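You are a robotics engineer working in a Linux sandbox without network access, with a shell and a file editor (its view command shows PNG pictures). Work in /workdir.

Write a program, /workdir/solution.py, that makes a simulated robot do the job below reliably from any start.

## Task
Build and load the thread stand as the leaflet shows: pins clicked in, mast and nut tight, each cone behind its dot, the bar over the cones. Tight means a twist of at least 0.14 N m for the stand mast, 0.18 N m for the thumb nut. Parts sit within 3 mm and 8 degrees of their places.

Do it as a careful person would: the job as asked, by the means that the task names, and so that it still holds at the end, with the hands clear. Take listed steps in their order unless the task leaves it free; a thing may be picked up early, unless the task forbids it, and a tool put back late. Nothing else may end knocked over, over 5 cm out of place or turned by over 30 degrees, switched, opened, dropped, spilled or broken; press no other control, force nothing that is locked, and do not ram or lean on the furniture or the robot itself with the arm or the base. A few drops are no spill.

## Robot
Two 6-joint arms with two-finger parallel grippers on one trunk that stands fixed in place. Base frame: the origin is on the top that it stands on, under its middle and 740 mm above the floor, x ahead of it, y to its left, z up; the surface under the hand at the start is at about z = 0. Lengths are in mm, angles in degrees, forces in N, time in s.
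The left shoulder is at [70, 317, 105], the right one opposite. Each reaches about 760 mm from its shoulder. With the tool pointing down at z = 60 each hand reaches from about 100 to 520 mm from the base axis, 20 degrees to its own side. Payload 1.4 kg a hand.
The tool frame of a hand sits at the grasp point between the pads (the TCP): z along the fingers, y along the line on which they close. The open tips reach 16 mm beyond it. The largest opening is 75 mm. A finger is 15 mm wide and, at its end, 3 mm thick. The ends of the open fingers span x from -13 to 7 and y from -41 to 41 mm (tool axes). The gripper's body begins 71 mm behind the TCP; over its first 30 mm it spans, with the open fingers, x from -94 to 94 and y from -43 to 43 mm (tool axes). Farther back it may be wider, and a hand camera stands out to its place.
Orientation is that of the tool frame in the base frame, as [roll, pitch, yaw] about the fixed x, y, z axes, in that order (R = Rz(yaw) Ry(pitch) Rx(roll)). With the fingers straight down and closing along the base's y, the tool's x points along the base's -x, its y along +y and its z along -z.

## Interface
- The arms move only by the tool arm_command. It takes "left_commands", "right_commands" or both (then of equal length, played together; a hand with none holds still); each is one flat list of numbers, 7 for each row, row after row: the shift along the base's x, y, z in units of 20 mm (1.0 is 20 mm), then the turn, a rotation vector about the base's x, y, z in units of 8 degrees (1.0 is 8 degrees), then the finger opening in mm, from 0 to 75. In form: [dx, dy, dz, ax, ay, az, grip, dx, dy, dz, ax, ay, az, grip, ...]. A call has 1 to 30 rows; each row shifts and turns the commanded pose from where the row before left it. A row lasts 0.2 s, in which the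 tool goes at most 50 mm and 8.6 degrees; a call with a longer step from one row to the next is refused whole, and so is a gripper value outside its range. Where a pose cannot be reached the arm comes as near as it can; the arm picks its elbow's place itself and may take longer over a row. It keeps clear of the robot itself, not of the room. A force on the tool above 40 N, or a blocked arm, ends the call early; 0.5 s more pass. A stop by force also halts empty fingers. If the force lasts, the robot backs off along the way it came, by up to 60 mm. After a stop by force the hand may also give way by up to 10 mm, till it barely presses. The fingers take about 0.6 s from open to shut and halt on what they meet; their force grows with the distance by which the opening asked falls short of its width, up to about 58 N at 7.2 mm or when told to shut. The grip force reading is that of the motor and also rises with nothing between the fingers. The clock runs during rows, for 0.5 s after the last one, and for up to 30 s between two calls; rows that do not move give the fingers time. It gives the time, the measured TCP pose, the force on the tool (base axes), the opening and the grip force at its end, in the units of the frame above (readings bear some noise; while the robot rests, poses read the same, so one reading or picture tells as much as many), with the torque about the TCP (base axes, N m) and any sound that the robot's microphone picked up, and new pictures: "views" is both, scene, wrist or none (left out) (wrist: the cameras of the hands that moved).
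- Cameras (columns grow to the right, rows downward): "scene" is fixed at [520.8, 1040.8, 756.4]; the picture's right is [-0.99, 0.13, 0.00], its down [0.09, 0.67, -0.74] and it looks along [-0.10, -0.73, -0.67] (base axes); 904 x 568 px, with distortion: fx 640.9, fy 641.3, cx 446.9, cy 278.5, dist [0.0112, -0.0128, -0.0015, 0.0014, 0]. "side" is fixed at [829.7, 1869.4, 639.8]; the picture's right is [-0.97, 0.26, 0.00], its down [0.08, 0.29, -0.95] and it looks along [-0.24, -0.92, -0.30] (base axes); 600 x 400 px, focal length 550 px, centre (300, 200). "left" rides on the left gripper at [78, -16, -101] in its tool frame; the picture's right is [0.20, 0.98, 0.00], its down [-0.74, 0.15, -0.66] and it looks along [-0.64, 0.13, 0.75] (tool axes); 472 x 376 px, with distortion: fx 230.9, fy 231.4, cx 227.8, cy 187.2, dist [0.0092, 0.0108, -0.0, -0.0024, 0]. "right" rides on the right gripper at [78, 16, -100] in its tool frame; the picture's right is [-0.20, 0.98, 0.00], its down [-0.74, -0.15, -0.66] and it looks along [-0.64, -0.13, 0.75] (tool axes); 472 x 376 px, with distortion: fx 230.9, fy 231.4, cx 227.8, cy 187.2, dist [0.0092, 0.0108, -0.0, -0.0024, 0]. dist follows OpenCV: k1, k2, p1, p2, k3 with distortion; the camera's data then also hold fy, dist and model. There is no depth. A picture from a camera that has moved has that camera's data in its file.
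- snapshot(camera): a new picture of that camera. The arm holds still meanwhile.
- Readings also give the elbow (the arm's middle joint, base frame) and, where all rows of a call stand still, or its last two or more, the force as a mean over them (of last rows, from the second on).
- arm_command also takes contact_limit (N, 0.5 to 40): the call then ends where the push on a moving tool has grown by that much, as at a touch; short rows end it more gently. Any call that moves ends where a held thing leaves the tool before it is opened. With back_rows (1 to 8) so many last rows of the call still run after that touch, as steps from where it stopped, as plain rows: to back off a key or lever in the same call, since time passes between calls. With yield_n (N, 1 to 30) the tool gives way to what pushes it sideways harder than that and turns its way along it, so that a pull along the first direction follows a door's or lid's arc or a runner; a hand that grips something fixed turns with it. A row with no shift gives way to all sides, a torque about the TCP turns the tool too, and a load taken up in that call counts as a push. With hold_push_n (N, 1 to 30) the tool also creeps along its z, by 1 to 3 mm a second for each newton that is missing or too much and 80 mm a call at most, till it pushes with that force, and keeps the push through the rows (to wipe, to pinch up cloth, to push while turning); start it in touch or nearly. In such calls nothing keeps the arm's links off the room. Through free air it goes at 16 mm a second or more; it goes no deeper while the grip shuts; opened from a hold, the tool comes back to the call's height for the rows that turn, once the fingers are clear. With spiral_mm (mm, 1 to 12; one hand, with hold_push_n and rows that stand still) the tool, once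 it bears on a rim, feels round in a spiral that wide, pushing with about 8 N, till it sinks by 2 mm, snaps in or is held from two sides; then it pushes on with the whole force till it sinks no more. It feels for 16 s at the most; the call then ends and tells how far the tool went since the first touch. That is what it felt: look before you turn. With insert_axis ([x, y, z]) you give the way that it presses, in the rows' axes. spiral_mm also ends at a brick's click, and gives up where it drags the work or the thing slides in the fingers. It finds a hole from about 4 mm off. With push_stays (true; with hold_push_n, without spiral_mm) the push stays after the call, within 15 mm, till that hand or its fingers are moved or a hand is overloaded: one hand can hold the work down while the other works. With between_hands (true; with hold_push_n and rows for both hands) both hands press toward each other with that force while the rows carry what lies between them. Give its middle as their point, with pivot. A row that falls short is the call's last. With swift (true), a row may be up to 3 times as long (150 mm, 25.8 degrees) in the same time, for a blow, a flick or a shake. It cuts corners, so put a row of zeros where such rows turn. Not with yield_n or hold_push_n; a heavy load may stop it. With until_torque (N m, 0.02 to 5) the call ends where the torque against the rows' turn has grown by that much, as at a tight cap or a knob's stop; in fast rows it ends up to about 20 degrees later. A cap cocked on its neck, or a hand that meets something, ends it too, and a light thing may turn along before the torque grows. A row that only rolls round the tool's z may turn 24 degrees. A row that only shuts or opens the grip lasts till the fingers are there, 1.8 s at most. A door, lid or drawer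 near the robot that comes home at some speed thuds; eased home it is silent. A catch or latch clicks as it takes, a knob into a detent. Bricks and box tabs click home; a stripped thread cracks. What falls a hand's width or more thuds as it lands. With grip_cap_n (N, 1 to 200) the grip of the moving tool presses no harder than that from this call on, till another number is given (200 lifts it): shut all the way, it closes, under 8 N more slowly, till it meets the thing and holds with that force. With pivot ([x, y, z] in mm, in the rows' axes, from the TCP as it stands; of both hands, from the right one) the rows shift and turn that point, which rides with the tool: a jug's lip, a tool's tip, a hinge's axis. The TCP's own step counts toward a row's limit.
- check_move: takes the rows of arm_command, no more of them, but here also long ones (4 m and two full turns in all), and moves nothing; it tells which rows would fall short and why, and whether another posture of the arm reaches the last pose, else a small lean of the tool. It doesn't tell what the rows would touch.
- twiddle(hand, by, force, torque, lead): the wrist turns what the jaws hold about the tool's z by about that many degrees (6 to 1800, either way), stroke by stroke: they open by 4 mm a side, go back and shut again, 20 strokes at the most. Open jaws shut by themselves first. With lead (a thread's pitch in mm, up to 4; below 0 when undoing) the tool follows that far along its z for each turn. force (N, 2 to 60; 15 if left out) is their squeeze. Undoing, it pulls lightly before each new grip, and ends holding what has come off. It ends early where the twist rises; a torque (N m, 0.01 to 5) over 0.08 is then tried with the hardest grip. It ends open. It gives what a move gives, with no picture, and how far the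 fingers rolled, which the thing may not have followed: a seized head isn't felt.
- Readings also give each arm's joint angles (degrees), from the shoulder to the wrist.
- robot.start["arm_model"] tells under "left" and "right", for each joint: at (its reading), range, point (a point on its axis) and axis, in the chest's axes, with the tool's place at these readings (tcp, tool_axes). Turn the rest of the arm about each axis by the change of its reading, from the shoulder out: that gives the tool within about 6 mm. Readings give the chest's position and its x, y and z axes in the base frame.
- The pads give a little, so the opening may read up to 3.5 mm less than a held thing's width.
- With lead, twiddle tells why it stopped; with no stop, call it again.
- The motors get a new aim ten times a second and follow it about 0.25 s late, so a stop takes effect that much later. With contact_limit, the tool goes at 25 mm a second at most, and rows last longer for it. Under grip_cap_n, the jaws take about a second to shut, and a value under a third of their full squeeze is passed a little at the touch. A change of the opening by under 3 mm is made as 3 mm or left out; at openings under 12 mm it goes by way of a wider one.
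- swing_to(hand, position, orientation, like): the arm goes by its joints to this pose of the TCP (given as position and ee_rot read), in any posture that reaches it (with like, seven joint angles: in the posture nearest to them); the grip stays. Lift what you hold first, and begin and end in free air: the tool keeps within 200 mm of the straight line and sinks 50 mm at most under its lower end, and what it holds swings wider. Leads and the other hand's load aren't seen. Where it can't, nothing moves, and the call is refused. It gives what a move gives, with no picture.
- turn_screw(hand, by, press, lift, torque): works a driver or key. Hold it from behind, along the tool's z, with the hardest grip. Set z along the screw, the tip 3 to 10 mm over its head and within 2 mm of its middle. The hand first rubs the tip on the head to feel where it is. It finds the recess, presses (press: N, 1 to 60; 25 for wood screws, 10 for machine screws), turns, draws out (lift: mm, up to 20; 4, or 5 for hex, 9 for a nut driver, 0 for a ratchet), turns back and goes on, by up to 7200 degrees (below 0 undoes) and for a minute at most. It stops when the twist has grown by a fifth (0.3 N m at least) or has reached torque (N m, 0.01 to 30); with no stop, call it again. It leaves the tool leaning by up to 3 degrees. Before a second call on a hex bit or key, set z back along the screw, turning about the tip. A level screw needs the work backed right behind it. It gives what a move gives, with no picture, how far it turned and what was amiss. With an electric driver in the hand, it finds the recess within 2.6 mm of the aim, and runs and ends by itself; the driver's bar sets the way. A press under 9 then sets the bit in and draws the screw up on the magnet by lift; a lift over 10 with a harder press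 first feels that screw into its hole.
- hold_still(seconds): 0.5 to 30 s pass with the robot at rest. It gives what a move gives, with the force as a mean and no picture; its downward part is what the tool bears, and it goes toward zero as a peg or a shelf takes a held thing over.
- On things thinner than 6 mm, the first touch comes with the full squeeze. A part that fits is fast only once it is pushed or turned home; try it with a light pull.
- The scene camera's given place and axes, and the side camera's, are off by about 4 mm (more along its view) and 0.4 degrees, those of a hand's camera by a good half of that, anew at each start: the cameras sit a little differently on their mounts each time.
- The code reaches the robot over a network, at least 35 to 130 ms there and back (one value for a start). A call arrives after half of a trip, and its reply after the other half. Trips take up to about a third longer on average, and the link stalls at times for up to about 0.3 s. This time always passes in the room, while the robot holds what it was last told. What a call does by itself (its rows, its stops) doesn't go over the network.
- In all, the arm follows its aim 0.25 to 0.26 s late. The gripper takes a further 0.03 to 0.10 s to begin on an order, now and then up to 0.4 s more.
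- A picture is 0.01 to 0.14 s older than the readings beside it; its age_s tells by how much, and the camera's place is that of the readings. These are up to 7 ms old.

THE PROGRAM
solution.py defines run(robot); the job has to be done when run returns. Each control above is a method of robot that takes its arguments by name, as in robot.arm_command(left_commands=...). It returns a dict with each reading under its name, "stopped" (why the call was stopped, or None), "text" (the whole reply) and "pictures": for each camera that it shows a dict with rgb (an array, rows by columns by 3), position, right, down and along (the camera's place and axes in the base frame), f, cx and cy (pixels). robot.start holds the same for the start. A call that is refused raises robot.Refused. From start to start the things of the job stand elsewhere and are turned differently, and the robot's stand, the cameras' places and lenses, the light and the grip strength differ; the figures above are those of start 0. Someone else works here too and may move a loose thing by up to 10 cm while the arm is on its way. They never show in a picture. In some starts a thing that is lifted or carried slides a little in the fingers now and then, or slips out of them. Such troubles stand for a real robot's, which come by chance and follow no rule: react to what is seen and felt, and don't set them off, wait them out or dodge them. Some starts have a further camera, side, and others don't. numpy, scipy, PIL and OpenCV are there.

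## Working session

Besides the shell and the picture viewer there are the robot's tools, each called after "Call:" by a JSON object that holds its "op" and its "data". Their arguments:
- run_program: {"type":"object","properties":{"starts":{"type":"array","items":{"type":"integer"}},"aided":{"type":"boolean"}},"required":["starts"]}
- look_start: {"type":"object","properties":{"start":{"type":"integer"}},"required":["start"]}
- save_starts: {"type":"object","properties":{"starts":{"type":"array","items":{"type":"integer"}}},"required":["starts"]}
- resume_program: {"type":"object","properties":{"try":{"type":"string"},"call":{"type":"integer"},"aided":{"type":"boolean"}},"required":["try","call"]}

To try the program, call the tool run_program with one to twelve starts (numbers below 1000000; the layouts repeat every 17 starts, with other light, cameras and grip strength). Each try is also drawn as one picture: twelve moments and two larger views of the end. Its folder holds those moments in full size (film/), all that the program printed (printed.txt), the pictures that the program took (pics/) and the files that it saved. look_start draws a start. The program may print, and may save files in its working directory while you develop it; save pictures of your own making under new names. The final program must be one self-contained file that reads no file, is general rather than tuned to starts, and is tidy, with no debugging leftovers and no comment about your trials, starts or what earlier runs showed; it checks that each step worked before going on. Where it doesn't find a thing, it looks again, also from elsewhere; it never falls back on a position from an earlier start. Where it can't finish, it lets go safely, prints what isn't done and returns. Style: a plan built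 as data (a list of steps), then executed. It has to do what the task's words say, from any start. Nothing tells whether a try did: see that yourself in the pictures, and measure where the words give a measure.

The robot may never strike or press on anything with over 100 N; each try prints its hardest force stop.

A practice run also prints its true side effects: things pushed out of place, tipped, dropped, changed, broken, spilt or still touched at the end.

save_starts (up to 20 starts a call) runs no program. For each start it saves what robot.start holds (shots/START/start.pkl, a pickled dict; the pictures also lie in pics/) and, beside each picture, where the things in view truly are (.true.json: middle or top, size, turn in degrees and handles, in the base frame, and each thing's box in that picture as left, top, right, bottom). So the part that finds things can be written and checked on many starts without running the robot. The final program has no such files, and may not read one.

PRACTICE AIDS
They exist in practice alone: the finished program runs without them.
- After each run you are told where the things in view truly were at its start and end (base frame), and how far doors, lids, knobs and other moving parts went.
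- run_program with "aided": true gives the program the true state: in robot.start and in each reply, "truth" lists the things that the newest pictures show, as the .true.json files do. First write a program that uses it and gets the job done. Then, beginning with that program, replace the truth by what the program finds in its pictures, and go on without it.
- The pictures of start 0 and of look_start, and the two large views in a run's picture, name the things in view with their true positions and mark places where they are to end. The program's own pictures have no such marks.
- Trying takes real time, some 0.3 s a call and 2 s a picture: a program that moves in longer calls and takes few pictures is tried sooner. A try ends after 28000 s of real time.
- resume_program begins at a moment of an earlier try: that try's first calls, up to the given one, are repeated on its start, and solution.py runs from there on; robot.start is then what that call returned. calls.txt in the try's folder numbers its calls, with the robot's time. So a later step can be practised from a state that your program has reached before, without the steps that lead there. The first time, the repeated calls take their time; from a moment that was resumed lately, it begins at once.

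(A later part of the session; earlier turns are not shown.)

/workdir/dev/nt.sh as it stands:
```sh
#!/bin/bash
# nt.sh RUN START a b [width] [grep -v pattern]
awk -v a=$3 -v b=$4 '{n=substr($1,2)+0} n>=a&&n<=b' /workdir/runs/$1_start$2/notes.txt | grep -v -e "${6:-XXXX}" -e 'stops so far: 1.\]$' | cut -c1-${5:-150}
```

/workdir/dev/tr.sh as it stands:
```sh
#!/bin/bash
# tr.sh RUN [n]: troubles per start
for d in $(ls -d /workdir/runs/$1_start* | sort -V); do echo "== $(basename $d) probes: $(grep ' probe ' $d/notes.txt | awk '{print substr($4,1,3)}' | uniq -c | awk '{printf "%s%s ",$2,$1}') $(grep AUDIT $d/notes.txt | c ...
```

Call:
{"op": "run_program", "data": {"starts": [0,35,36,37,40,42,45,46,48,49,50,51]}}

```text
start 0: the program ran to its end; ended at 1114 s after 719 calls; force stops 0; side effects: none; picture: runs/025_start0/film.png
truly, at the start (base frame, mm): cone holder middle [445.0, 404.0, 20.0], turned -130.0 degrees; overlock cone middle [318.0, -1.0, 54.0], turned -139.0 degrees; cone holder middle [398.0, 628.0, 20.0], turned -33.0 degrees; overlock cone middle [222.0, 66.0, 54.0], turned -161.0 degrees; cone holder middle [634.0, 375.0, 20.0], turned -45.0 degrees; overlock cone middle [260.0, -102.0, 54.0], turned -154.0 degrees; cone holder middle [609.0, 518.0, 20.0], turned 154.0 degrees; overlock cone middle [128.0, 20.0, 54.0], turned -123.0 degrees; guide bar middle [126.0, 183.0, 5.0], turned -129.0 degrees; pin cushion middle [752.0, 439.0, 17.0], turned 7.0 degrees; spool pin middle [414.0, 479.0, 51.0], turned -143.0 degrees; spool pin middle [376.0, 450.0, 51.0], turned -143.0 degrees; spool pin middle [338.0, 421.0, 51.0], turned -143.0 degrees; spool pin middle [299.0, 392.0, 51.0], turned -143.0 degrees; stand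 mast middle [255.0, 358.0, 103.0], turned -143.0 degrees; thumb nut middle [347.0, 316.0, 9.0], turned -27.0 degrees
truly, at the end (base frame, mm): cone holder middle [356.0, 90.0, 50.0], turned -178.0 degrees; overlock cone middle [547.0, 281.0, 88.0], turned -94.0 degrees; cone holder middle [410.0, 145.0, 50.0], turned -179.0 degrees; overlock cone middle [491.0, 227.0, 88.0], turned -177.0 degrees; cone holder middle [547.0, 281.0, 50.0], turned -63.0 degrees; overlock cone middle [410.0, 145.0, 88.0], turned -139.0 degrees; cone holder middle [492.0, 226.0, 50.0], turned 60.0 degrees; overlock cone middle [356.0, 90.0, 88.0], turned -78.0 degrees; guide bar middle [451.0, 185.0, 200.0], turned 45.0 degrees; pin cushion middle [752.0, 439.0, 17.0], turned 7.0 degrees; spool pin middle [356.0, 90.0, 57.0], turned 153.0 degrees; spool pin middle [410.0, 144.0, 57.0], turned 95.0 degrees; spool pin middle [492.0, 226.0, 57.0], turned -145.0 degrees; spool pin middle [547.0, 281.0, 57.0], turned -165.0 degrees; stand mast middle [451.0, 185.0, 123.0], turned -175.0 degrees; thumb nut middle [451.0, 185.0, 214.0], turned -74.0 degrees
Giving up: no arm can bring the cushion to its place.
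Not done: the cushion at 0 mm along the row

start 35: the program ran to its end; ended at 141 s after 99 calls; force stops 0; side effects: none; picture: runs/025_start35/film.png
truly, at the start (base frame, mm): cone holder middle [459.0, 161.0, 20.0], turned -58.0 degrees; overlock cone middle [429.0, -355.0, 54.0], turned -110.0 degrees; cone holder middle [169.0, -30.0, 20.0], turned 58.0 degrees; overlock cone middle [328.0, -342.0, 54.0], turned -10.0 degrees; cone holder middle [642.0, 208.0, 20.0], turned 44.0 degrees; overlock cone middle [526.0, -469.0, 54.0], turned -69.0 degrees; cone holder middle [149.0, 177.0, 20.0], turned -143.0 degrees; overlock cone middle [329.0, -438.0, 54.0], turned -106.0 degrees; guide bar middle [187.0, -247.0, 5.0], turned -92.0 degrees; pin cushion middle [201.0, 67.0, 17.0], turned 5.0 degrees; spool pin middle [308.0, 161.0, 51.0], turned -98.0 degrees; spool pin middle [301.0, 113.0, 51.0], turned -98.0 degrees; spool pin middle [295.0, 66.0, 51.0], turned -98.0 degrees; spool pin middle [289.0, 18.0, 51.0], turned -98.0 degrees; stand mast middle [281.0, -37.0, 103.0], turned -98.0 degrees; thumb nut middle [282.0, -126.0, 9.0], turned -72.0 degrees
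truly, at the end (base frame, mm): cone holder middle [459.0, 161.0, 20.0], turned -58.0 degrees; overlock cone middle [429.0, -355.0, 54.0], turned -110.0 degrees; cone holder middle [169.0, -30.0, 20.0], turned 58.0 degrees; overlock cone middle [328.0, -342.0, 54.0], turned -10.0 degrees; cone holder middle [642.0, 208.0, 20.0], turned 44.0 degrees; overlock cone middle [526.0, -469.0, 54.0], turned -69.0 degrees; cone holder middle [149.0, 177.0, 20.0], turned -143.0 degrees; overlock cone middle [329.0, -438.0, 54.0], turned -106.0 degrees; guide bar middle [187.0, -247.0, 5.0], turned -92.0 degrees; pin cushion middle [201.0, 67.0, 17.0], turned 5.0 degrees; spool pin middle [308.0, 161.0, 51.0], turned -97.0 degrees; spool pin middle [301.0, 113.0, 51.0], turned -97.0 degrees; spool pin middle [295.0, 65.0, 51.0], turned -97.0 degrees; spool pin middle [289.0, 18.0, 51.0], turned -97.0 degrees; stand mast middle [466.0, -144.0, 26.0], turned 58.0 degrees; thumb nut middle [282.0, -126.0, 9.0], turned -72.0 degrees
Giving up: no arm can bring the mast to its place.
Not done: the mast at 0 mm along the row; the pin at 135 mm along the row; the pin at 58 mm along the row; the pin at -58 mm along the row; the pin at -135 mm along the row; the holder at 135 mm along the row; the holder at 58 mm along the row; the holder at -58 mm along the row; the holder at -135 mm along the row; the cone at 58 mm along the row; the cone at -58 mm along the row; the cone at 135 mm along the row; the cone at -135 mm along the row; the bar at 0 mm along the row; the nut at 0 mm along the row; the cushion at 0 mm along the row

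start 36: the program ran to its end; ended at 1096 s after 718 calls; force stops 0; side effects: none; picture: runs/025_start36/film.png
truly, at the start (base frame, mm): cone holder middle [163.0, 63.0, 20.0], turned 41.0 degrees; overlock cone middle [443.0, -399.0, 54.0], turned -102.0 degrees; cone holder middle [376.0, 267.0, 20.0], turned -22.0 degrees; overlock cone middle [338.0, -405.0, 54.0], turned -117.0 degrees; cone holder middle [538.0, 300.0, 20.0], turned -117.0 degrees; overlock cone middle [470.0, -503.0, 54.0], turned -56.0 degrees; cone holder middle [472.0, 124.0, 20.0], turned -67.0 degrees; overlock cone middle [379.0, -496.0, 54.0], turned -75.0 degrees; guide bar middle [253.0, -398.0, 5.0], turned -99.0 degrees; pin cushion middle [194.0, 163.0, 17.0], turned 149.0 degrees; spool pin middle [313.0, 143.0, 51.0], turned -101.0 degrees; spool pin middle [304.0, 96.0, 51.0], turned -101.0 degrees; spool pin middle [295.0, 49.0, 51.0], turned -101.0 degrees; spool pin middle [287.0, 2.0, 51.0], turned -101.0 degrees; stand mast middle [276.0, -53.0, 103.0], turned -101.0 degrees; thumb nut middle [315.0, -142.0, 9.0], turned -124.0 degrees
truly, at the end (base frame, mm): cone holder middle [439.0, -285.0, 50.0], turned -33.0 degrees; overlock cone middle [437.0, -16.0, 88.0], turned -56.0 degrees; cone holder middle [439.0, -92.0, 50.0], turned -82.0 degrees; overlock cone middle [439.0, -92.0, 88.0], turned -7.0 degrees; cone holder middle [438.0, -15.0, 50.0], turned -156.0 degrees; overlock cone middle [438.0, -209.0, 88.0], turned 32.0 degrees; cone holder middle [438.0, -208.0, 50.0], turned -45.0 degrees; overlock cone middle [438.0, -285.0, 88.0], turned -45.0 degrees; guide bar middle [437.0, -150.0, 200.0], turned 91.0 degrees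; pin cushion middle [384.0, -150.0, 33.0], turned 89.0 degrees; spool pin middle [438.0, -285.0, 57.0], turned -160.0 degrees; spool pin middle [438.0, -208.0, 57.0], turned 140.0 degrees; spool pin middle [438.0, -92.0, 57.0], turned -100.0 degrees; stand mast middle [438.0, -150.0, 123.0], turned -146.0 degrees; thumb nut middle [438.0, -150.0, 214.0], turned -158.0 degrees; stand base middle [420.0, -150.0, 21.0], turned -90.0 degrees
The thread stand is built and loaded.

start 37: the program ran to its end; ended at 1385 s after 970 calls; force stops 0; side effects: none; picture: runs/025_start37/film.png
truly, at the start (base frame, mm): cone holder middle [305.0, 410.0, 20.0], turned 8.0 degrees; overlock cone middle [466.0, -304.0, 54.0], turned -100.0 degrees; cone holder middle [290.0, 301.0, 20.0], turned 11.0 degrees; overlock cone middle [357.0, -273.0, 54.0], turned -92.0 degrees; cone holder middle [477.0, 321.0, 20.0], turned -105.0 degrees; overlock cone middle [515.0, -409.0, 54.0], turned -90.0 degrees; cone holder middle [486.0, 204.0, 20.0], turned 158.0 degrees; overlock cone middle [403.0, -417.0, 54.0], turned 41.0 degrees; guide bar middle [231.0, -255.0, 5.0], turned -100.0 degrees; pin cushion middle [310.0, 201.0, 17.0], turned 125.0 degrees; spool pin middle [230.0, 197.0, 51.0], turned -93.0 degrees; spool pin middle [227.0, 150.0, 51.0], turned -93.0 degrees; spool pin middle [224.0, 102.0, 51.0], turned -93.0 degrees; spool pin middle [221.0, 54.0, 51.0], turned -93.0 degrees; stand mast middle [218.0, -2.0, 103.0], turned -93.0 degrees; thumb nut middle [305.0, -99.0, 9.0], turned -102.0 degrees
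truly, at the end (base frame, mm): cone holder middle [438.0, -185.0, 50.0], turned -72.0 degrees; overlock cone middle [438.0, 85.0, 88.0], turned -49.0 degrees; cone holder middle [438.0, -108.0, 50.0], turned -50.0 degrees; overlock cone middle [438.0, 8.0, 88.0], turned -72.0 degrees; cone holder middle [438.0, 85.0, 50.0], turned -141.0 degrees; overlock cone middle [438.0, -108.0, 88.0], turned -9.0 degrees; cone holder middle [439.0, 8.0, 50.0], turned 101.0 degrees; overlock cone middle [438.0, -186.0, 88.0], turned 82.0 degrees; guide bar middle [439.0, -50.0, 200.0], turned -87.0 degrees; pin cushion middle [385.0, -50.0, 33.0], turned 55.0 degrees; spool pin middle [438.0, 85.0, 57.0], turned -101.0 degrees; spool pin middle [438.0, -185.0, 57.0], turned -142.0 degrees; spool pin middle [438.0, -108.0, 57.0], turned 140.0 degrees; spool pin middle [438.0, 8.0, 57.0], turned -111.0 degrees; stand mast middle [438.0, -50.0, 123.0], turned -146.0 degrees; thumb nut middle [438.0, -50.0, 214.0], turned -146.0 degrees
The thread stand is built and loaded.

start 40: the program ran to its end; ended at 1446 s after 1020 calls; force stops 0; side effects: none; picture: runs/025_start40/film.png
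truly, at the start (base frame, mm): cone holder middle [419.0, 292.0, 20.0], turned -39.0 degrees; overlock cone middle [546.0, -251.0, 54.0], turned -72.0 degrees; cone holder middle [451.0, 402.0, 20.0], turned -113.0 degrees; overlock cone middle [344.0, -224.0, 54.0], turned -101.0 degrees; cone holder middle [518.0, 318.0, 20.0], turned 176.0 degrees; overlock cone middle [581.0, -357.0, 54.0], turned 34.0 degrees; cone holder middle [318.0, 442.0, 20.0], turned -102.0 degrees; overlock cone middle [396.0, -378.0, 54.0], turned 159.0 degrees; guide bar middle [257.0, -223.0, 5.0], turned -88.0 degrees; pin cushion middle [236.0, 309.0, 17.0], turned -133.0 degrees; spool pin middle [149.0, 165.0, 51.0], turned -80.0 degrees; spool pin middle [157.0, 118.0, 51.0], turned -80.0 degrees; spool pin middle [166.0, 71.0, 51.0], turned -80.0 degrees; spool pin middle [175.0, 23.0, 51.0], turned -80.0 degrees; stand mast middle [185.0, -32.0, 103.0], turned -80.0 degrees; thumb nut middle [315.0, -97.0, 9.0], turned 172.0 degrees
truly, at the end (base frame, mm): cone holder middle [438.0, 58.0, 50.0], turned -108.0 degrees; overlock cone middle [439.0, 137.0, 88.0], turned -31.0 degrees; cone holder middle [438.0, -58.0, 50.0], turned -177.0 degrees; overlock cone middle [438.0, 58.0, 88.0], turned -91.0 degrees; cone holder middle [438.0, 135.0, 50.0], turned 158.0 degrees; overlock cone middle [438.0, -59.0, 88.0], turned 124.0 degrees; cone holder middle [437.0, -135.0, 50.0], turned 178.0 degrees; overlock cone middle [438.0, -135.0, 88.0], turned -171.0 degrees; guide bar middle [439.0, 1.0, 200.0], turned -87.0 degrees; pin cushion middle [384.0, 0.0, 33.0], turned 147.0 degrees; spool pin middle [438.0, -58.0, 57.0], turned -82.0 degrees; spool pin middle [438.0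, -135.0, 57.0], turned -141.0 degrees; spool pin middle [438.0, 135.0, 57.0], turned -28.0 degrees; spool pin middle [438.0, 58.0, 57.0], turned -97.0 degrees; stand mast middle [438.0, 0.0, 123.0], turned -110.0 degrees; thumb nut middle [438.0, 0.0, 214.0], turned 122.0 degrees
The thread stand is built and loaded.

start 42: the program ran to its end; ended at 673 s after 481 calls; force stops 0; side effects: none; picture: runs/025_start42/film.png
truly, at the start (base frame, mm): cone holder middle [274.0, 147.0, 20.0], turned 1.0 degrees; overlock cone middle [452.0, -244.0, 54.0], turned -85.0 degrees; cone holder middle [413.0, 436.0, 20.0], turned -77.0 degrees; overlock cone middle [345.0, -233.0, 54.0], turned -91.0 degrees; cone holder middle [591.0, 161.0, 20.0], turned -176.0 degrees; overlock cone middle [480.0, -376.0, 54.0], turned -92.0 degrees; cone holder middle [334.0, 328.0, 20.0], turned -54.0 degrees; overlock cone middle [347.0, -360.0, 54.0], turned -67.0 degrees; guide bar middle [252.0, -241.0, 5.0], turned 92.0 degrees; pin cushion middle [440.0, 278.0, 17.0], turned 134.0 degrees; spool pin middle [187.0, 140.0, 51.0], turned -100.0 degrees; spool pin middle [179.0, 93.0, 51.0], turned -100.0 degrees; spool pin middle [171.0, 46.0, 51.0], turned -100.0 degrees; spool pin middle [163.0, -2.0, 51.0], turned -100.0 degrees; stand mast middle [153.0, -57.0, 103.0], turned -100.0 degrees; thumb nut middle [304.0, -27.0, 9.0], turned -80.0 degrees
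truly, at the end (base frame, mm): cone holder middle [438.0, -58.0, 50.0], turned 10.0 degrees; overlock cone middle [452.0, -244.0, 54.0], turned -85.0 degrees; cone holder middle [438.0, 57.0, 50.0], turned -171.0 degrees; overlock cone middle [345.0, -233.0, 54.0], turned -91.0 degrees; cone holder middle [581.0, 154.0, 20.0], turned -179.0 degrees; overlock cone middle [480.0, -376.0, 54.0], turned -92.0 degrees; cone holder middle [438.0, 135.0, 50.0], turned -88.0 degrees; overlock cone middle [347.0, -360.0, 54.0], turned -67.0 degrees; guide bar middle [252.0, -241.0, 5.0], turned 92.0 degrees; pin cushion middle [440.0, 278.0, 17.0], turned 134.0 degrees; spool pin middle [438.0, -58.0, 57.0], turned -90.0 degrees; spool pin middle [438.0, -135.0, 57.0], turned -150.0 degrees; spool pin middle [438.0, 58.0, 57.0], turned -119.0 degrees; spool pin middle [438.0, 135.0, 57.0], turned -50.0 degrees; stand mast middle [438.0, 0.0, 123.0], turned -59.0 degrees; thread stand leaflet middle [611.0, -110.0, 133.0], turned -90.0 degrees
Not done: the holder at -135 mm along the row; the cone at 58 mm along the row; the cone at -58 mm along the row; the cone at 135 mm along the row; the cone at -135 mm along the row; the bar at 0 mm along the row; the nut at 0 mm along the row; the cushion at 0 mm along the row
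FAIL ValueError('cannot convert float NaN to integer')

start 45: the program ran to its end; ended at 1297 s after 806 calls; force stops 0; side effects: none; picture: runs/025_start45/film.png
truly, at the start (base frame, mm): cone holder middle [139.0, -9.0, 20.0], turned -107.0 degrees; overlock cone middle [459.0, -437.0, 54.0], turned -81.0 degrees; cone holder middle [415.0, 279.0, 20.0], turned -31.0 degrees; overlock cone middle [373.0, -445.0, 54.0], turned -91.0 degrees; cone holder middle [450.0, 74.0, 20.0], turned -97.0 degrees; overlock cone middle [577.0, -529.0, 54.0], turned -122.0 degrees; cone holder middle [171.0, 178.0, 20.0], turned -169.0 degrees; overlock cone middle [365.0, -528.0, 54.0], turned -58.0 degrees; guide bar middle [276.0, -410.0, 5.0], turned -95.0 degrees; pin cushion middle [430.0, 164.0, 17.0], turned -172.0 degrees; spool pin middle [272.0, 93.0, 51.0], turned -80.0 degrees; spool pin middle [280.0, 45.0, 51.0], turned -80.0 degrees; spool pin middle [289.0, -2.0, 51.0], turned -80.0 degrees; spool pin middle [297.0, -49.0, 51.0], turned -80.0 degrees; stand mast middle [307.0, -104.0, 103.0], turned -80.0 degrees; thumb nut middle [311.0, -179.0, 9.0], turned -120.0 degrees
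truly, at the end (base frame, mm): cone holder middle [439.0, -258.0, 50.0], turned 139.0 degrees; overlock cone middle [438.0, -66.0, 88.0], turned -32.0 degrees; cone holder middle [438.0, -65.0, 50.0], turned -80.0 degrees; overlock cone middle [438.0, -142.0, 88.0], turned -14.0 degrees; cone holder middle [438.0, -335.0, 50.0], turned -137.0 degrees; overlock cone middle [440.0, -256.0, 88.0], turned -54.0 degrees; cone holder middle [438.0, -142.0, 50.0], turned 169.0 degrees; overlock cone middle [438.0, -335.0, 88.0], turned -18.0 degrees; guide bar middle [438.0, -200.0, 200.0], turned 89.0 degrees; pin cushion middle [384.0, -199.0, 33.0], turned 148.0 degrees; spool pin middle [438.0, -335.0, 57.0], turned -141.0 degrees; spool pin middle [438.0, -142.0, 57.0], turned -101.0 degrees; spool pin middle [438.0, -258.0, 57.0], turned -179.0 degrees; spool pin middle [438.0, -65.0, 57.0], turned -76.0 degrees; stand mast middle [438.0, -200.0, 123.0], turned -100.0 degrees; thumb nut middle [438.0, -200.0, 214.0], turned -174.0 degrees
The thread stand is built and loaded.

start 46: the program ran to its end; ended at 1630 s after 1200 calls; force stops 0; side effects: none; picture: runs/025_start46/film.png
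truly, at the start (base frame, mm): cone holder middle [69.0, 91.0, 20.0], turned 38.0 degrees; overlock cone middle [481.0, -337.0, 54.0], turned -123.0 degrees; cone holder middle [356.0, 317.0, 20.0], turned 63.0 degrees; overlock cone middle [327.0, -326.0, 54.0], turned -97.0 degrees; cone holder middle [437.0, 181.0, 20.0], turned 75.0 degrees; overlock cone middle [467.0, -457.0, 54.0], turned -82.0 degrees; cone holder middle [572.0, 247.0, 20.0], turned -132.0 degrees; overlock cone middle [359.0, -431.0, 54.0], turned 77.0 degrees; guide bar middle [163.0, -243.0, 5.0], turned -85.0 degrees; pin cushion middle [209.0, 233.0, 17.0], turned 67.0 degrees; spool pin middle [294.0, 137.0, 51.0], turned -89.0 degrees; spool pin middle [296.0, 89.0, 51.0], turned -89.0 degrees; spool pin middle [297.0, 41.0, 51.0], turned -89.0 degrees; spool pin middle [298.0, -7.0, 51.0], turned -89.0 degrees; stand mast middle [299.0, -63.0, 103.0], turned -89.0 degrees; thumb nut middle [276.0, -173.0, 9.0], turned -90.0 degrees
truly, at the end (base frame, mm): cone holder middle [437.0, -235.0, 50.0], turned 37.0 degrees; overlock cone middle [437.0, 35.0, 88.0], turned -63.0 degrees; cone holder middle [438.0, -42.0, 50.0], turned -6.0 degrees; overlock cone middle [438.0, -42.0, 88.0], turned -66.0 degrees; cone holder middle [437.0, -158.0, 50.0], turned 94.0 degrees; overlock cone middle [438.0, -158.0, 88.0], turned 31.0 degrees; cone holder middle [438.0, 36.0, 50.0], turned -153.0 degrees; overlock cone middle [438.0, -236.0, 88.0], turned 107.0 degrees; guide bar middle [438.0, -100.0, 200.0], turned -87.0 degrees; pin cushion middle [383.0, -100.0, 33.0], turned -2.0 degrees; spool pin middle [438.0, 35.0, 57.0], turned -106.0 degrees; spool pin middle [438.0, -42.0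, 57.0], turned -91.0 degrees; spool pin middle [438.0, -158.0, 57.0], turned 163.0 degrees; spool pin middle [438.0, -235.0, 57.0], turned -131.0 degrees; stand mast middle [438.0, -100.0, 123.0], turned -110.0 degrees; thumb nut middle [438.0, -100.0, 214.0], turned -155.0 degrees
The thread stand is built and loaded.

start 48: the program ran to its end; ended at 1119 s after 705 calls; force stops 0; side effects: none; picture: runs/025_start48/film.png
truly, at the start (base frame, mm): cone holder middle [197.0, -9.0, 20.0], turned -150.0 degrees; overlock cone middle [464.0, -462.0, 54.0], turned -102.0 degrees; cone holder middle [125.0, 165.0, 20.0], turned 40.0 degrees; overlock cone middle [368.0, -452.0, 54.0], turned 109.0 degrees; cone holder middle [437.0, 69.0, 20.0], turned 134.0 degrees; overlock cone middle [438.0, -565.0, 54.0], turned -86.0 degrees; cone holder middle [609.0, 137.0, 20.0], turned 179.0 degrees; overlock cone middle [349.0, -549.0, 54.0], turned -107.0 degrees; guide bar middle [205.0, -416.0, 5.0], turned -83.0 degrees; pin cushion middle [303.0, 217.0, 17.0], turned 23.0 degrees; spool pin middle [310.0, 104.0, 51.0], turned -91.0 degrees; spool pin middle [309.0, 56.0, 51.0], turned -91.0 degrees; spool pin middle [309.0, 8.0, 51.0], turned -91.0 degrees; spool pin middle [308.0, -40.0, 51.0], turned -91.0 degrees; stand mast middle [307.0, -96.0, 103.0], turned -91.0 degrees; thumb nut middle [303.0, -249.0, 9.0], turned -70.0 degrees
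truly, at the end (base frame, mm): cone holder middle [438.0, -335.0, 50.0], turned 142.0 degrees; overlock cone middle [437.0, -65.0, 88.0], turned -48.0 degrees; cone holder middle [437.0, -258.0, 50.0], turned 9.0 degrees; overlock cone middle [437.0, -142.0, 88.0], turned -151.0 degrees; cone holder middle [438.0, -142.0, 50.0], turned 141.0 degrees; overlock cone middle [437.0, -258.0, 88.0], turned -95.0 degrees; cone holder middle [438.0, -65.0, 50.0], turned 159.0 degrees; overlock cone middle [438.0, -335.0, 88.0], turned -77.0 degrees; guide bar middle [437.0, -201.0, 200.0], turned 91.0 degrees; pin cushion middle [383.0, -200.0, 33.0], turned -38.0 degrees; spool pin middle [438.0, -258.0, 57.0], turned 160.0 degrees; spool pin middle [438.0, -142.0, 57.0], turned -104.0 degrees; spool pin middle [438.0, -65.0, 57.0], turned -130.0 degrees; spool pin middle [438.0, -335.0, 57.0], turned -129.0 degrees; stand mast middle [438.0, -200.0, 123.0], turned -125.0 degrees; thumb nut middle [438.0, -200.0, 214.0], turned -125.0 degrees
The thread stand is built and loaded.

start 49: the program ran to its end; ended at 1189 s after 768 calls; force stops 0; side effects: none; picture: runs/025_start49/film.png
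truly, at the start (base frame, mm): cone holder middle [150.0, 243.0, 20.0], turned -81.0 degrees; overlock cone middle [447.0, -361.0, 54.0], turned -78.0 degrees; cone holder middle [166.0, -31.0, 20.0], turned 171.0 degrees; overlock cone middle [340.0, -352.0, 54.0], turned -113.0 degrees; cone holder middle [394.0, 182.0, 20.0], turned -151.0 degrees; overlock cone middle [457.0, -474.0, 54.0], turned -89.0 degrees; cone holder middle [507.0, 165.0, 20.0], turned 39.0 degrees; overlock cone middle [345.0, -461.0, 54.0], turned -75.0 degrees; guide bar middle [211.0, -270.0, 5.0], turned -87.0 degrees; pin cushion middle [161.0, 96.0, 17.0], turned 9.0 degrees; spool pin middle [280.0, 154.0, 51.0], turned -82.0 degrees; spool pin middle [286.0, 106.0, 51.0], turned -82.0 degrees; spool pin middle [293.0, 59.0, 51.0], turned -82.0 degrees; spool pin middle [299.0, 11.0, 51.0], turned -82.0 degrees; stand mast middle [307.0, -44.0, 103.0], turned -82.0 degrees; thumb nut middle [267.0, -218.0, 9.0], turned -114.0 degrees
truly, at the end (base frame, mm): cone holder middle [437.0, -235.0, 50.0], turned 170.0 degrees; overlock cone middle [438.0, 34.0, 88.0], turned -27.0 degrees; cone holder middle [438.0, -42.0, 50.0], turned 74.0 degrees; overlock cone middle [436.0, -41.0, 88.0], turned -32.0 degrees; cone holder middle [438.0, -158.0, 50.0], turned -131.0 degrees; overlock cone middle [437.0, -159.0, 88.0], turned 11.0 degrees; cone holder middle [439.0, 35.0, 50.0], turned 28.0 degrees; overlock cone middle [437.0, -236.0, 88.0], turned -34.0 degrees; guide bar middle [438.0, -100.0, 200.0], turned -88.0 degrees; pin cushion middle [383.0, -100.0, 33.0], turned -62.0 degrees; spool pin middle [438.0, -235.0, 57.0], turned -131.0 degrees; spool pin middle [438.0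, -42.0, 57.0], turned -100.0 degrees; spool pin middle [438.0, -158.0, 57.0], turned -179.0 degrees; stand mast middle [438.0, -100.0, 123.0], turned -101.0 degrees; thumb nut middle [438.0, -100.0, 214.0], turned -175.0 degrees; stand base middle [420.0, -100.0, 21.0], turned -90.0 degrees
The thread stand is built and loaded.

start 50: the program ran to its end; ended at 1108 s after 720 calls; force stops 0; side effects: none; picture: runs/025_start50/film.png
truly, at the start (base frame, mm): cone holder middle [182.0, -38.0, 20.0], turned 74.0 degrees; overlock cone middle [487.0, -329.0, 54.0], turned -97.0 degrees; cone holder middle [514.0, 216.0, 20.0], turned -62.0 degrees; overlock cone middle [346.0, -339.0, 54.0], turned -95.0 degrees; cone holder middle [429.0, 157.0, 20.0], turned 97.0 degrees; overlock cone middle [497.0, -437.0, 54.0], turned -104.0 degrees; cone holder middle [298.0, 340.0, 20.0], turned 119.0 degrees; overlock cone middle [357.0, -463.0, 54.0], turned 176.0 degrees; guide bar middle [226.0, -300.0, 5.0], turned -69.0 degrees; pin cushion middle [629.0, 287.0, 17.0], turned -122.0 degrees; spool pin middle [263.0, 216.0, 51.0], turned -88.0 degrees; spool pin middle [265.0, 168.0, 51.0], turned -88.0 degrees; spool pin middle [266.0, 120.0, 51.0], turned -88.0 degrees; spool pin middle [268.0, 72.0, 51.0], turned -88.0 degrees; stand mast middle [270.0, 16.0, 103.0], turned -88.0 degrees; thumb nut middle [322.0, -45.0, 9.0], turned -93.0 degrees
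truly, at the end (base frame, mm): cone holder middle [438.0, -235.0, 50.0], turned 23.0 degrees; overlock cone middle [439.0, 34.0, 88.0], turned -58.0 degrees; cone holder middle [438.0, -43.0, 50.0], turned -120.0 degrees; overlock cone middle [438.0, -41.0, 88.0], turned -64.0 degrees; cone holder middle [438.0, -158.0, 50.0], turned 117.0 degrees; overlock cone middle [437.0, -158.0, 88.0], turned -4.0 degrees; cone holder middle [438.0, 35.0, 50.0], turned 90.0 degrees; overlock cone middle [438.0, -235.0, 88.0], turned -144.0 degrees; guide bar middle [438.0, -100.0, 200.0], turned 95.0 degrees; pin cushion middle [383.0, -100.0, 33.0], turned -132.0 degrees; spool pin middle [438.0, 35.0, 57.0], turned -103.0 degrees; spool pin middle [438.0, -235.0, 57.0], turned -141.0 degrees; spool pin middle [438.0, -42.0, 57.0], turned -99.0 degrees; spool pin middle [438.0, -158.0, 57.0], turned 160.0 degrees; stand mast middle [438.0, -100.0, 123.0], turned -110.0 degrees; thumb nut middle [438.0, -100.0, 214.0], turned -128.0 degrees
The thread stand is built and loaded.

start 51: the program ran to its end; ended at 1086 s after 711 calls; force stops 0; side effects: none; picture: runs/025_start51/film.png
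truly, at the start (base frame, mm): cone holder middle [445.0, 404.0, 20.0], turned -130.0 degrees; overlock cone middle [318.0, -1.0, 54.0], turned -139.0 degrees; cone holder middle [398.0, 628.0, 20.0], turned -33.0 degrees; overlock cone middle [222.0, 66.0, 54.0], turned -161.0 degrees; cone holder middle [634.0, 375.0, 20.0], turned -45.0 degrees; overlock cone middle [260.0, -102.0, 54.0], turned -154.0 degrees; cone holder middle [609.0, 518.0, 20.0], turned 154.0 degrees; overlock cone middle [128.0, 20.0, 54.0], turned -123.0 degrees; guide bar middle [126.0, 183.0, 5.0], turned -129.0 degrees; pin cushion middle [752.0, 439.0, 17.0], turned 7.0 degrees; spool pin middle [414.0, 479.0, 51.0], turned -143.0 degrees; spool pin middle [376.0, 450.0, 51.0], turned -143.0 degrees; spool pin middle [338.0, 421.0, 51.0], turned -143.0 degrees; spool pin middle [299.0, 392.0, 51.0], turned -143.0 degrees; stand mast middle [255.0, 358.0, 103.0], turned -143.0 degrees; thumb nut middle [347.0, 316.0, 9.0], turned -27.0 degrees
truly, at the end (base frame, mm): cone holder middle [355.0, 90.0, 50.0], turned -176.0 degrees; overlock cone middle [546.0, 281.0, 88.0], turned -94.0 degrees; cone holder middle [410.0, 144.0, 50.0], turned 179.0 degrees; overlock cone middle [491.0, 226.0, 88.0], turned -177.0 degrees; cone holder middle [547.0, 281.0, 50.0], turned -60.0 degrees; overlock cone middle [410.0, 142.0, 88.0], turned -139.0 degrees; cone holder middle [491.0, 226.0, 50.0], turned 61.0 degrees; overlock cone middle [355.0, 90.0, 88.0], turned -77.0 degrees; guide bar middle [451.0, 185.0, 200.0], turned 45.0 degrees; pin cushion middle [752.0, 439.0, 17.0], turned 7.0 degrees; spool pin middle [356.0, 90.0, 57.0], turned 151.0 degrees; spool pin middle [410.0,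 144.0, 57.0], turned 91.0 degrees; spool pin middle [492.0, 226.0, 57.0], turned -147.0 degrees; spool pin middle [546.0, 281.0, 57.0], turned -167.0 degrees; stand mast middle [451.0, 185.0, 123.0], turned -175.0 degrees; thumb nut middle [451.0, 185.0, 214.0], turned -83.0 degrees
Giving up: no arm can bring the cushion to its place.
Not done: the cushion at 0 mm along the row
```

```bash
cd /workdir && dev/tr.sh 025 9
```

```text
== 025_start0 probes: mas1 pin4 hol4 con4 bar1 nut1  
#694 t1093 TROUBLE no arm can bring the cushion to its place
#697 t1095 TROUBLE no arm can bring the cushion to its place
#700 t1097 TROUBLE no arm can bring the cushion to its place
#703 t1099 TROUBLE no arm can bring the cushion to its place
#706 t1101 TROUBLE no arm can bring the cushion to its place
#709 t1104 TROUBLE no arm can bring the cushion to its place
#712 t1106 TROUBLE no arm can bring the cushion to its place
#715 t1108 GIVING UP no arm can bring the cushion to its place
== 025_start35 probes: mas5  
#18 t32 SLID mast 0.65 0.79 P[0.11 -0.07 -14.17][-1.07 0.63 -0.02]
#40 t58 SLID mast 0.79 0.94 P[-0.87 -2.40 0.13][-0.84 0.29 0.01]
#50 t74 TROUBLE the mast is not where it was
#74 t116 FOUND mast 6 P[622.80 544.89 8.00][3.65 88.05 -3.78]
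#75 t116 TROUBLE no arm can bring the mast to its place
#78 t120 TROUBLE no arm can bring the mast to its place
#81 t122 TROUBLE no arm can bring the mast to its place
#84 t125 TROUBLE no arm can bring the mast to its place
#87 t127 TROUBLE no arm can bring the mast to its place
== 025_start36 probes: mas1 pin4 hol4 con4 bar3 nut1 cus1  AUDIT 0.63
#429 t616 SLID yellow cone 0.56 0.64 P[-0.01 -0.05 -0.62][-0.09 -0.29 -0.01]
#429 t616 SLID yellow cone 0.64 0.87 P[-0.34 -0.37 0.41][-0.61 -1.66 -0.00]
#494 t691 SLID bar 0.60 0.66 P[-0.03 0.08 -0.37][0.05 0.02 0.01]
== 025_start37 probes: mas1 pin4 hol4 con4 bar1 nut1 cus1  AUDIT 8.32
AUDIT 3.21
#365 t529  None ['left hand out of reach, row 4 (row 4: the arm would meet the other arm; short by 4.0 mm and 0.0 degrees)']
#365 t529 TROUBLE the left arm fell short (out of reach)
#547 t755 SLID nut 0.76 0.94 P[1.33 1.00 -0.41][-0.65 0.73 -0.00]
#777 t1169 TROUBLE the bar does not stay over the cones
#836 t1233 TROUBLE the bar does not stay over the cones
#895 t1294 TROUBLE the bar does not stay over the cones
#939 t1338 ANEW nut 5.59 35 P[17.78 -0.11 204.56][-1.01 -0.33 0.00]
== 025_start40 probes: mas1 pin7 hol4 con4 bar1 nut5 cus1  AUDIT 6.18
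AUDIT 3.48
#221 t340 TROUBLE the pin did not click
#224 t343 ANEW pin 2.86 35 P[18.00 58.00 16.00][0.00 0.00 0.00]
#919 t1316 TROUBLE the bar does not stay over the cones
#971 t1367 ANEW nut 6.24 40 P[17.83 -0.28 204.45][-0.04 -0.07 -0.00]
#990 t1402  stopped in row 3 (left hand): the held thing left the tool; the commanded pose is now the measured one ['stopped in row 3 (left hand): the
== 025_start42 probes: mas1 pin4 hol3  
#23 t40 TROUBLE the plate is not where it was
#31 t52 FOUND plate 1 P[425.19 -0.85 -0.00][0.00 0.00 -0.14]
#50 t82  None ['left hand out of reach, row 8 (row 8: the arm would meet the other arm; short by 2.0 mm and 4.0 degrees)']
#50 t82 TROUBLE the left arm fell short (out of reach)
#52 t85 ANEW mast 2.79 30 P[18.00 0.00 35.69][0.00 0.00 0.00]
#244 t376 TROUBLE the pin did not click
#247 t380 ANEW pin 2.91 35 P[18.00 58.00 16.00][0.00 0.00 0.00]
#413 t580 TROUBLE the holder is not where it was
#421 t591 FOUND holder 1 P[593.70 161.34 -0.00][0.00 -0.00 0.00]
== 025_start45 probes: mas1 pin4 hol4 con4 bar1 nut1 cus1  AUDIT -1.14
#332 t498 SLID green cone 0.55 0.90 P[-0.16 0.03 -1.87][0.02 0.19 -0.00]
#363 t535 SLID red cone 0.36 0.90 P[0.94 0.90 -5.32][0.05 -3.63 0.05]
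#539 t736 SLID nut 0.79 0.97 P[0.92 0.48 -0.25][-0.57 0.94 -0.00]
#701 t1102  stopped in row 17 (right hand): the held thing left the tool; the commanded pose is now the measured one ['stopped in row 17 (right hand):
#712 t1128  stopped in row 21 (right hand): the held thing left the tool; the commanded pose is now the measured one ['stopped in row 21 (right hand):
#718 t1142  stopped in row 21 (right hand): the held thing left the tool; the commanded pose is now the measured one ['stopped in row 21 (right hand):
#729 t1166  stopped in row 20 (right hand): the held thing left the tool; the commanded pose is now the measured one ['stopped in row 20 (right hand):
#734 t1179  stopped in row 20 (right hand): the held thing left the tool; the commanded pose is now the measured one ['stopped in row 20 (right hand):
#740 t1192  stopped in row 20 (right hand): the held thing left the tool; the commanded pose is now the measured one ['stopped in row 20 (right hand):
== 025_start46 probes: mas1 pin32 hol4 con4 bar1 nut4 cus1  AUDIT 12.63
AUDIT 3.45
#118 t225 SLID pin 0.85 0.94 P[0.05 0.01 13.52][0.02 -0.03 -0.01]
#204 t323 TROUBLE the pin did not find its way in
#213 t331 SLID pin 0.72 0.90 P[0.67 -0.04 -9.05][-0.13 -0.70 -0.01]
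#217 t336 SLID pin 0.72 0.79 P[-1.28 0.41 7.52][0.69 2.00 0.00]
#298 t432 TROUBLE the pin did not find its way in
#535 t726 SLID green cone 0.37 0.91 P[-1.20 -1.30 -2.05][-0.85 -0.17 -0.02]
#620 t827 TROUBLE the yellow cone is not where it was
#625 t834 FOUND yellow cone 0 P[485.19 -385.64 -0.01][0.00 -0.00 -0.01]
#637 t852 SLID yellow cone 0.50 0.86 P[-1.36 1.46 0.11][0.67 -0.74 0.03]
== 025_start48 probes: mas1 pin4 hol4 con4 bar1 nut2 cus1  AUDIT 1.19
#18 t33 SLID mast 0.54 0.85 P[0.14 0.04 -20.73][0.02 -0.04 0.02]
#20 t36 SLID mast 0.80 0.94 P[0.03 1.19 0.05][0.47 -0.01 -0.00]
#300 t470 TROUBLE the holder is not where it was
#305 t477 FOUND holder 0 P[243.55 39.33 -0.00][0.00 -0.00 0.00]
#414 t614 SLID yellow cone 0.78 0.85 P[-0.14 -0.05 -0.28][-0.04 0.07 0.02]
== 025_start49 probes: mas1 pin4 hol4 con4 bar1 nut3 cus1  AUDIT 2.22
#265 t411 TROUBLE the holder is not where it was
#270 t417 FOUND holder 0 P[98.41 -64.63 0.00][0.00 0.00 -0.00]
== 025_start50 probes: mas1 pin5 hol4 con4 bar1 nut3 cus1  AUDIT 5.43
#232 t364 TROUBLE the holder is not where it was
#237 t371 FOUND holder 0 P[367.98 278.79 0.00][0.00 -0.00 0.02]
#539 t742 SLID nut 0.74 0.91 P[1.01 0.61 -0.36][-0.03 0.10 -0.00]
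#699 t1073 SLID cushion 0.57 0.65 P[0.07 0.00 -0.03][-0.00 -0.04 0.00]
== 025_start51 probes: mas1 pin4 hol4 con4 bar1 nut1  
#550 t768 SLID nut 0.09 0.76 P[0.40 -0.04 -3.57][-0.02 0.38 -0.00]
#555 t773 SLID nut 0.76 0.95 P[0.91 0.01 -0.30][0.04 1.52 0.00]
#686 t1063 TROUBLE no arm can bring the cushion to its place
#689 t1065 TROUBLE no arm can bring the cushion to its place
#692 t1068 TROUBLE no arm can bring the cushion to its place
#695 t1070 TROUBLE no arm can bring the cushion to its place
#698 t1072 TROUBLE no arm can bring the cushion to its place
#701 t1074 TROUBLE no arm can bring the cushion to its place
#704 t1076 TROUBLE no arm can bring the cushion to its place
```

```bash
cd /workdir && dev/nt.sh 025 35 8 56 190; grep -n -A12 FAIL runs/025_start42/notes.txt | cut -c1-200 | tail -14; dev/nt.sh 025 42 405 490 160 | head -60
```

```text
#8 t16 look scene pla141/0.9 lea129/1.0 rac95/0.7 mas75/0.8 pin38/0.9 hol47/1.0 hol43/1.0 con60/1.0 con44/1.0 con55/1.0 bar158/1.0 nut31/1.0 cus52/0.9 hol47/1.0 hol44/1.0
#8 t16 CARRY mast 4.25 right 25 60 30 P[441.81 -100.63 29.64][0.01 0.01 0.10]
#11 t24 look right pla243/0.9 lea57/1.0 rac142/0.9 mas77/0.8 pin36/0.9 pin36/0.9 pin34/0.9 pin31/0.9 hol32/0.9 hol42/0.9 hol28/1.0
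#11 t24   settle [1.50 1.35 2.40] 1.20
#13 t26 look right pla254/0.9 lea52/1.0 rac177/0.9 mas107/0.9 pin39/0.9 pin37/0.9 pin34/0.9 pin32/0.9 hol26/0.7 cus27/0.9 hol19/1.0 hol24/1.0
#15 t28 look right pla243/0.8 lea45/1.0 rac219/0.9 mas109/0.9 pin36/0.9 pin34/0.8 pin34/0.9 pin34/0.9 hol20/0.6 cus46/0.8 hol23/0.9
#15 t28   settle [0.48 -0.62 -0.20] 0.09
#16 t30 closed mast 24.10 P[-0.92 -0.17 134.48][-78.50 136.15 17.72]
#18 t32 SLID mast 0.65 0.79 P[0.11 -0.07 -14.17][-1.07 0.63 -0.02]
#18 t32 look right pla267/0.9 lea68/1.0 rac174/0.9 mas110/0.8 pin39/0.9 pin37/0.9 pin34/0.9 pin32/0.9 hol26/0.7 cus28/0.9
#18 t32 inhand P[-2.87 -5.14 149.06][-77.62 134.67 18.59] 24.30 110/0.79
#20 t35 look right pla138/1.0 lea97/1.0 mas110/0.9 hol44/0.8 hol40/0.8
#20 t35 inhand P[-3.15 -5.54 149.21][-77.49 134.37 18.75] 24.30 110/0.88
#22 t37 look right pla152/1.0 lea96/1.0 mas109/0.9 hol45/0.8 hol40/0.9
#22 t37 inhand P[-3.23 -5.66 150.29][-77.46 134.32 18.79] 24.30 109/0.87
#25 t40 look right pla145/1.0 lea96/1.0 mas110/0.9 hol45/0.8 hol40/0.9
#25 t40 inhand P[-3.32 -5.82 150.52][-77.40 134.20 18.87] 24.30 110/0.89
#25 t40 probe mast (0, 0) [-0.14 0.89 4.09] [1.00 1.07 1.29] [0.51 -0.24 0.92] 4.00
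#31 t47 look right pla151/1.0 lea96/1.0 mas110/0.9 hol45/0.8 hol40/0.9
#31 t47 inhand P[-3.41 -5.96 150.63][-77.34 134.07 18.96] 24.30 110/0.87
#31 t47 probe mast (-1.5, 0) [-1.34 0.02 4.12] [-1.36 0.59 1.50] [-2.13 -0.15 0.99] 3.50
#35 t52 look right pla139/1.0 lea96/1.0 mas110/0.8 hol45/0.8 hol40/0.9
#35 t52 inhand P[-3.43 -6.00 150.58][-77.31 134.00 19.01] 24.30 110/0.84
#35 t52 probe mast (1.5, 0) [0.94 0.80 4.36] [2.82 0.79 1.27] [2.57 0.48 0.93] 3.50
#40 t58 SLID mast 0.79 0.94 P[-0.87 -2.40 0.13][-0.84 0.29 0.01]
#40 t58 look right pla141/1.0 lea96/1.0 mas110/0.9 hol45/0.8 hol40/0.8
#40 t58 inhand P[-3.32 -5.82 150.03][-76.86 133.34 19.77] 24.30 110/0.94
#40 t58 probe mast (0, 0) [-0.30 -0.08 6.31] [1.86 -0.03 0.90] [-1.04 -0.81 1.50] 1.80
#44 t62 look right pla172/1.0 lea96/1.0 mas110/0.9 hol45/0.8 hol40/0.8
#44 t62 inhand P[-3.38 -5.96 150.18][-76.61 132.90 20.05] 24.30 110/0.90
#44 t62 probe mast (-3, 0) [-3.36 -0.45 3.13] [-4.88 -0.62 -7.31] [-6.61 -1.11 -7.87] 0.90
#45 t64 lower [-3.21 -1.84 1.75] [2.70 1.70 1.50]
#46 t68 stroke 30 -20 -0.02 0.08 [-4.40 -4.20 0.60] [18.00 -0.00 31.45]
#50 t74 look right pla194/1.0 lea70/0.3 rac164/0.9 mas134/0.2 pin35/1.0 pin35/0.9 pin33/1.0 pin30/1.0 hol16/0.7
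#50 t74 TROUBLE the mast is not where it was
#54 t85 look right pla132/1.0 lea92/0.2 hol44/0.8 hol40/0.9
#55 t85 look scene pla378/1.0 lea151/0.4 rac236/0.8 pin38/0.9 pin37/0.8 pin37/0.7 pin36/0.7 hol47/1.0 con60/1.0 con62/1.0 con32/1.0 con32/1.0 bar137/0.9 nut31/1.0 cus52/0.9 hol47/1.0 hol44/1
406:#481 t673 FAIL Traceback (most recent call last):
407-  File "solution.py", line 2485, in run
408-    try: w.execute(PLAN)
409-         ~~~~~~~~~^^^^^^
410-  File "solution.py", line 2416, in execute
411-    self.work_off([step for step in plan if step not in self.done])
412-    ~~~~~~~~~~~~~^^^^^^^^^^^^^^^^^^^^^^^^^^^^^^^^^^^^^^^^^^^^^^^^^^
413-  File "solution.py", line 2377, in work_off
414-    self.achieve(step, pending)
415-    ~~~~~~~~~~~~^^^^^^^^^^^^^^^
416-  File "solution.py", line 2365, in achieve
417-    return self.perform(step, later)
418-           ~~~~~~~~~~~~^^^^^^^^^^^^^
#405 t568 lower [-0.22 1.86 29.22] [-0.50 -2.40 6.70]
#409 t572 look right pla163/0.9 lea92/0.7 mas88/0.9 pin27/1.0 hol28/1.0 hol32/1.0 cus21/0.9 hol28/0.7 hol47/0.9
#409 t572 MOUNTED holder P[17.93 -58.06 29.90][0.16 -0.16 0.00] 47 0.89
#409 t572 CHECKPOINT 409
#410 t572 look scene pla139/0.9 lea120/0.9 rac271/0.8 pin21/1.0 hol39/0.9 hol23/1.0 con70/1.0 con76/1.0 con70/1.0 con76/1.0 bar113/1.0 nut31/1.0 cus36/1.0 hol16
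#410 t572 CARRY holder 3.24 left 35 290 310 P[439.51 -134.97 29.97][-0.03 0.03 -0.08]
#413 t580 look left pla82/0.0 lea101/0.7 pin26/0.8 con50/0.1 con38/0.2 hol85/0.2 hol20/0.2
#413 t580 TROUBLE the holder is not where it was
#417 t587 look left pla85/0.1 lea101/0.6 pin27/1.0 con50/0.1 con38/0.2 hol21/0.3
#418 t587 look scene pla52/0.9 lea113/0.9 rac271/0.8 pin18/0.0 pin22/1.0 con70/1.0 con76/1.0 con70/1.0 con76/1.0 bar101/1.0 cus36/0.9
#420 t591 look left pla42/1.0 lea89/0.4 mas92/0.9 pin23/1.0 pin23/0.9 pin21/1.0 hol34/1.0 hol29/1.0 cus43/0.9 hol21/1.0
#421 t591 look scene pla52/0.9 lea113/0.9 rac271/0.8 pin18/0.0 pin22/1.0 con70/1.0 con76/1.0 con70/1.0 con76/1.0 bar101/1.0 cus36/1.0
#421 t591 FOUND holder 1 P[593.70 161.34 -0.00][0.00 -0.00 0.00]
#422 t591 look scene pla52/0.9 lea113/0.9 rac271/0.8 pin18/0.0 pin22/1.0 con70/1.0 con76/1.0 con70/1.0 con76/1.0 bar101/1.0 cus36/0.9
#422 t591 CARRY holder 3.25 left 35 290 310 P[439.38 -134.98 29.97][-0.02 0.03 -0.10]
#424 t595 look left pla86/0.1 lea101/0.7 pin27/0.6 con50/0.1 con37/0.3 hol83/0.2 hol23/0.2
#424 t595 TROUBLE the holder is not where it was
#428 t602 look left pla85/0.0 lea97/0.7 pin26/0.9 con50/0.1 con37/0.2 hol21/0.4
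#429 t602 look scene pla52/0.9 lea113/0.9 rac271/0.8 pin18/0.0 pin22/1.0 con70/1.0 con76/1.0 con70/1.0 con76/1.0 bar101/1.0 cus36/0.9
#431 t605 look left pla189/0.9 lea106/0.3 mas90/0.9 pin22/1.0 pin22/0.9 pin29/0.9 pin21/0.9 hol41/1.0 hol39/1.0 con47/1.0 con50/1.0 con36/1.0 con37/1.0 bar40/1.
#432 t605 look scene pla52/0.9 lea113/0.9 rac271/0.8 pin18/0.0 pin22/1.0 con70/1.0 con76/1.0 con70/1.0 con76/1.0 bar101/1.0 cus36/0.9
#432 t605 FOUND holder 1 P[593.60 161.14 -0.00][0.00 -0.00 -0.00]
#433 t605 look scene pla52/0.9 lea113/0.9 rac271/0.8 pin18/0.0 pin22/1.0 con70/1.0 con76/1.0 con70/1.0 con76/1.0 bar101/1.0 cus36/1.0
#433 t605 CARRY holder 3.24 left 35 290 310 P[439.16 -135.07 29.97][-0.02 0.03 -0.12]
#435 t610 look left pla86/0.1 lea104/0.7 pin27/0.5 con50/0.1 con37/0.2 hol84/0.2 hol22/0.1
#435 t610   settle [1.33 -0.31 -1.10] 0.34
#437 t612 look left pla87/0.2 lea79/0.8 con33/0.2 con22/0.2 hol101/0.2 hol17/0.4
#439 t613 look left pla88/0.3 lea74/0.2 con32/0.0 con16/0.4 hol104/0.4 hol17/0.4
#439 t613   settle [0.66 -1.56 -1.88] 0.32
#440 t616 closed holder 31.30 P[-1.37 1.95 25.63][85.44 122.47 -27.14]
#442 t617 look left pla83/0.1 lea90/0.7 con36/0.2 con26/0.2 hol80/0.9 hol17/0.2
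#442 t617 inhand P[0.22 -0.47 21.83][85.71 122.94 -26.81] 31.30 80/0.91
#442 t617 TROUBLE the plate is not where it was
#446 t624 look left lea100/0.7 pin27/0.4 con50/0.1 con38/0.2 hol80/0.9 hol22/0.2
#447 t624 look scene lea113/0.9 rac271/0.8 pin18/0.0 pin22/1.0 con70/1.0 con76/1.0 con70/1.0 con76/1.0 bar101/1.0 cus35/0.9
#449 t629 look right lea52/0.6 rac83/1.0 mas42/0.9 pin19/0.9 pin20/0.9 pin34/1.0 pin22/1.0 hol35/0.9 hol37/0.9 nut22/0.9 cus23/0.9 hol40/0.9
#450 t629 look scene lea131/0.9 rac271/0.8 pin21/1.0 hol27/0.9 con70/1.0 con76/0.9 con70/1.0 con76/1.0 bar98/1.0 cus35/0.9
#450 t629 FOUND plate 1 P[421.52 0.42 -0.01][-0.00 -0.00 -0.10]
#452 t634 look right pla148/0.9 lea118/0.3 mas85/1.0 pin20/0.8 pin21/1.0 pin37/0.9 pin22/0.9 hol39/0.9 hol43/0.9 con33/1.0 cus31/0.9 hol25/0.3 hol47/0.9
#453 t634 look left pla86/0.1 lea102/0.6 pin27/0.6 con50/0.1 con38/0.2 hol81/0.9 hol22/0.2
#453 t634 inhand P[0.31 -0.61 21.78][85.64 122.87 -26.89] 31.30 81/0.91
#453 t634 TROUBLE the plate is not where it was
#457 t641 look left lea99/0.7 pin27/0.9 con50/0.1 con37/0.2 hol81/0.9 hol22/0.2
#458 t641 look scene lea142/0.9 rac271/0.8 pin21/1.0 hol26/1.0 con70/1.0 con64/0.9 con70/1.0 con76/1.0 bar98/1.0 cus35/0.9
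#460 t646 look right lea41/0.5 rac183/0.9 mas83/0.9 pin18/0.8 pin19/0.8 pin21/0.9 hol33/1.0 hol36/0.9 nut28/1.0 cus23/1.0 hol20/0.1 hol36/0.9
#461 t646 look scene lea144/0.8 rac271/0.8 con47/0.3 con70/1.0 con51/0.9 bar53/1.0
#461 t646 REVIEW yellow cone 47 0.28 [453.44 -244.46 0.10] [453.44 -244.46 0.10]
#461 t646 FOUND plate 1 P[421.59 0.40 0.00][0.00 0.00 -0.07]
#463 t652 look right pla84/0.9 lea122/0.4 mas98/0.9 pin21/1.0 pin21/1.0 pin34/0.9 pin22/1.0 hol21/1.0 hol27/1.0 con57/1.0 con20/1.0 con36/1.0 hol23/0.2 hol36/1.
#464 t652 look left pla85/0.1 lea99/0.7 pin27/0.8 con50/0.1 con37/0.2 hol81/0.9 hol21/0.4
#464 t652 inhand P[0.33 -0.65 21.77][85.67 122.91 -26.81] 31.30 81/0.94
#468 t656 look left pla90/0.1 lea85/0.8 con34/0.0 con25/0.2 hol81/1.0 hol18/0.2
#468 t656 inhand P[0.37 -0.68 21.75][85.67 123.00 -26.92] 31.30 81/0.95
#469 t657 lower [-2.02 -0.52 10.01] [3.40 -0.90 0.80]
#470 t659 lower [1.28 -2.08 2.87] [-2.00 1.10 4.70]
#471 t659 lower [1.40 -1.83 2.97] [-0.40 0.30 3.60]
#475 t663 look left pla82/0.1 lea93/0.7 pin23/0.4 con50/0.1 con39/0.2 hol86/1.0 hol20/0.4
#481 t673 FAIL Traceback (most recent call last):
```

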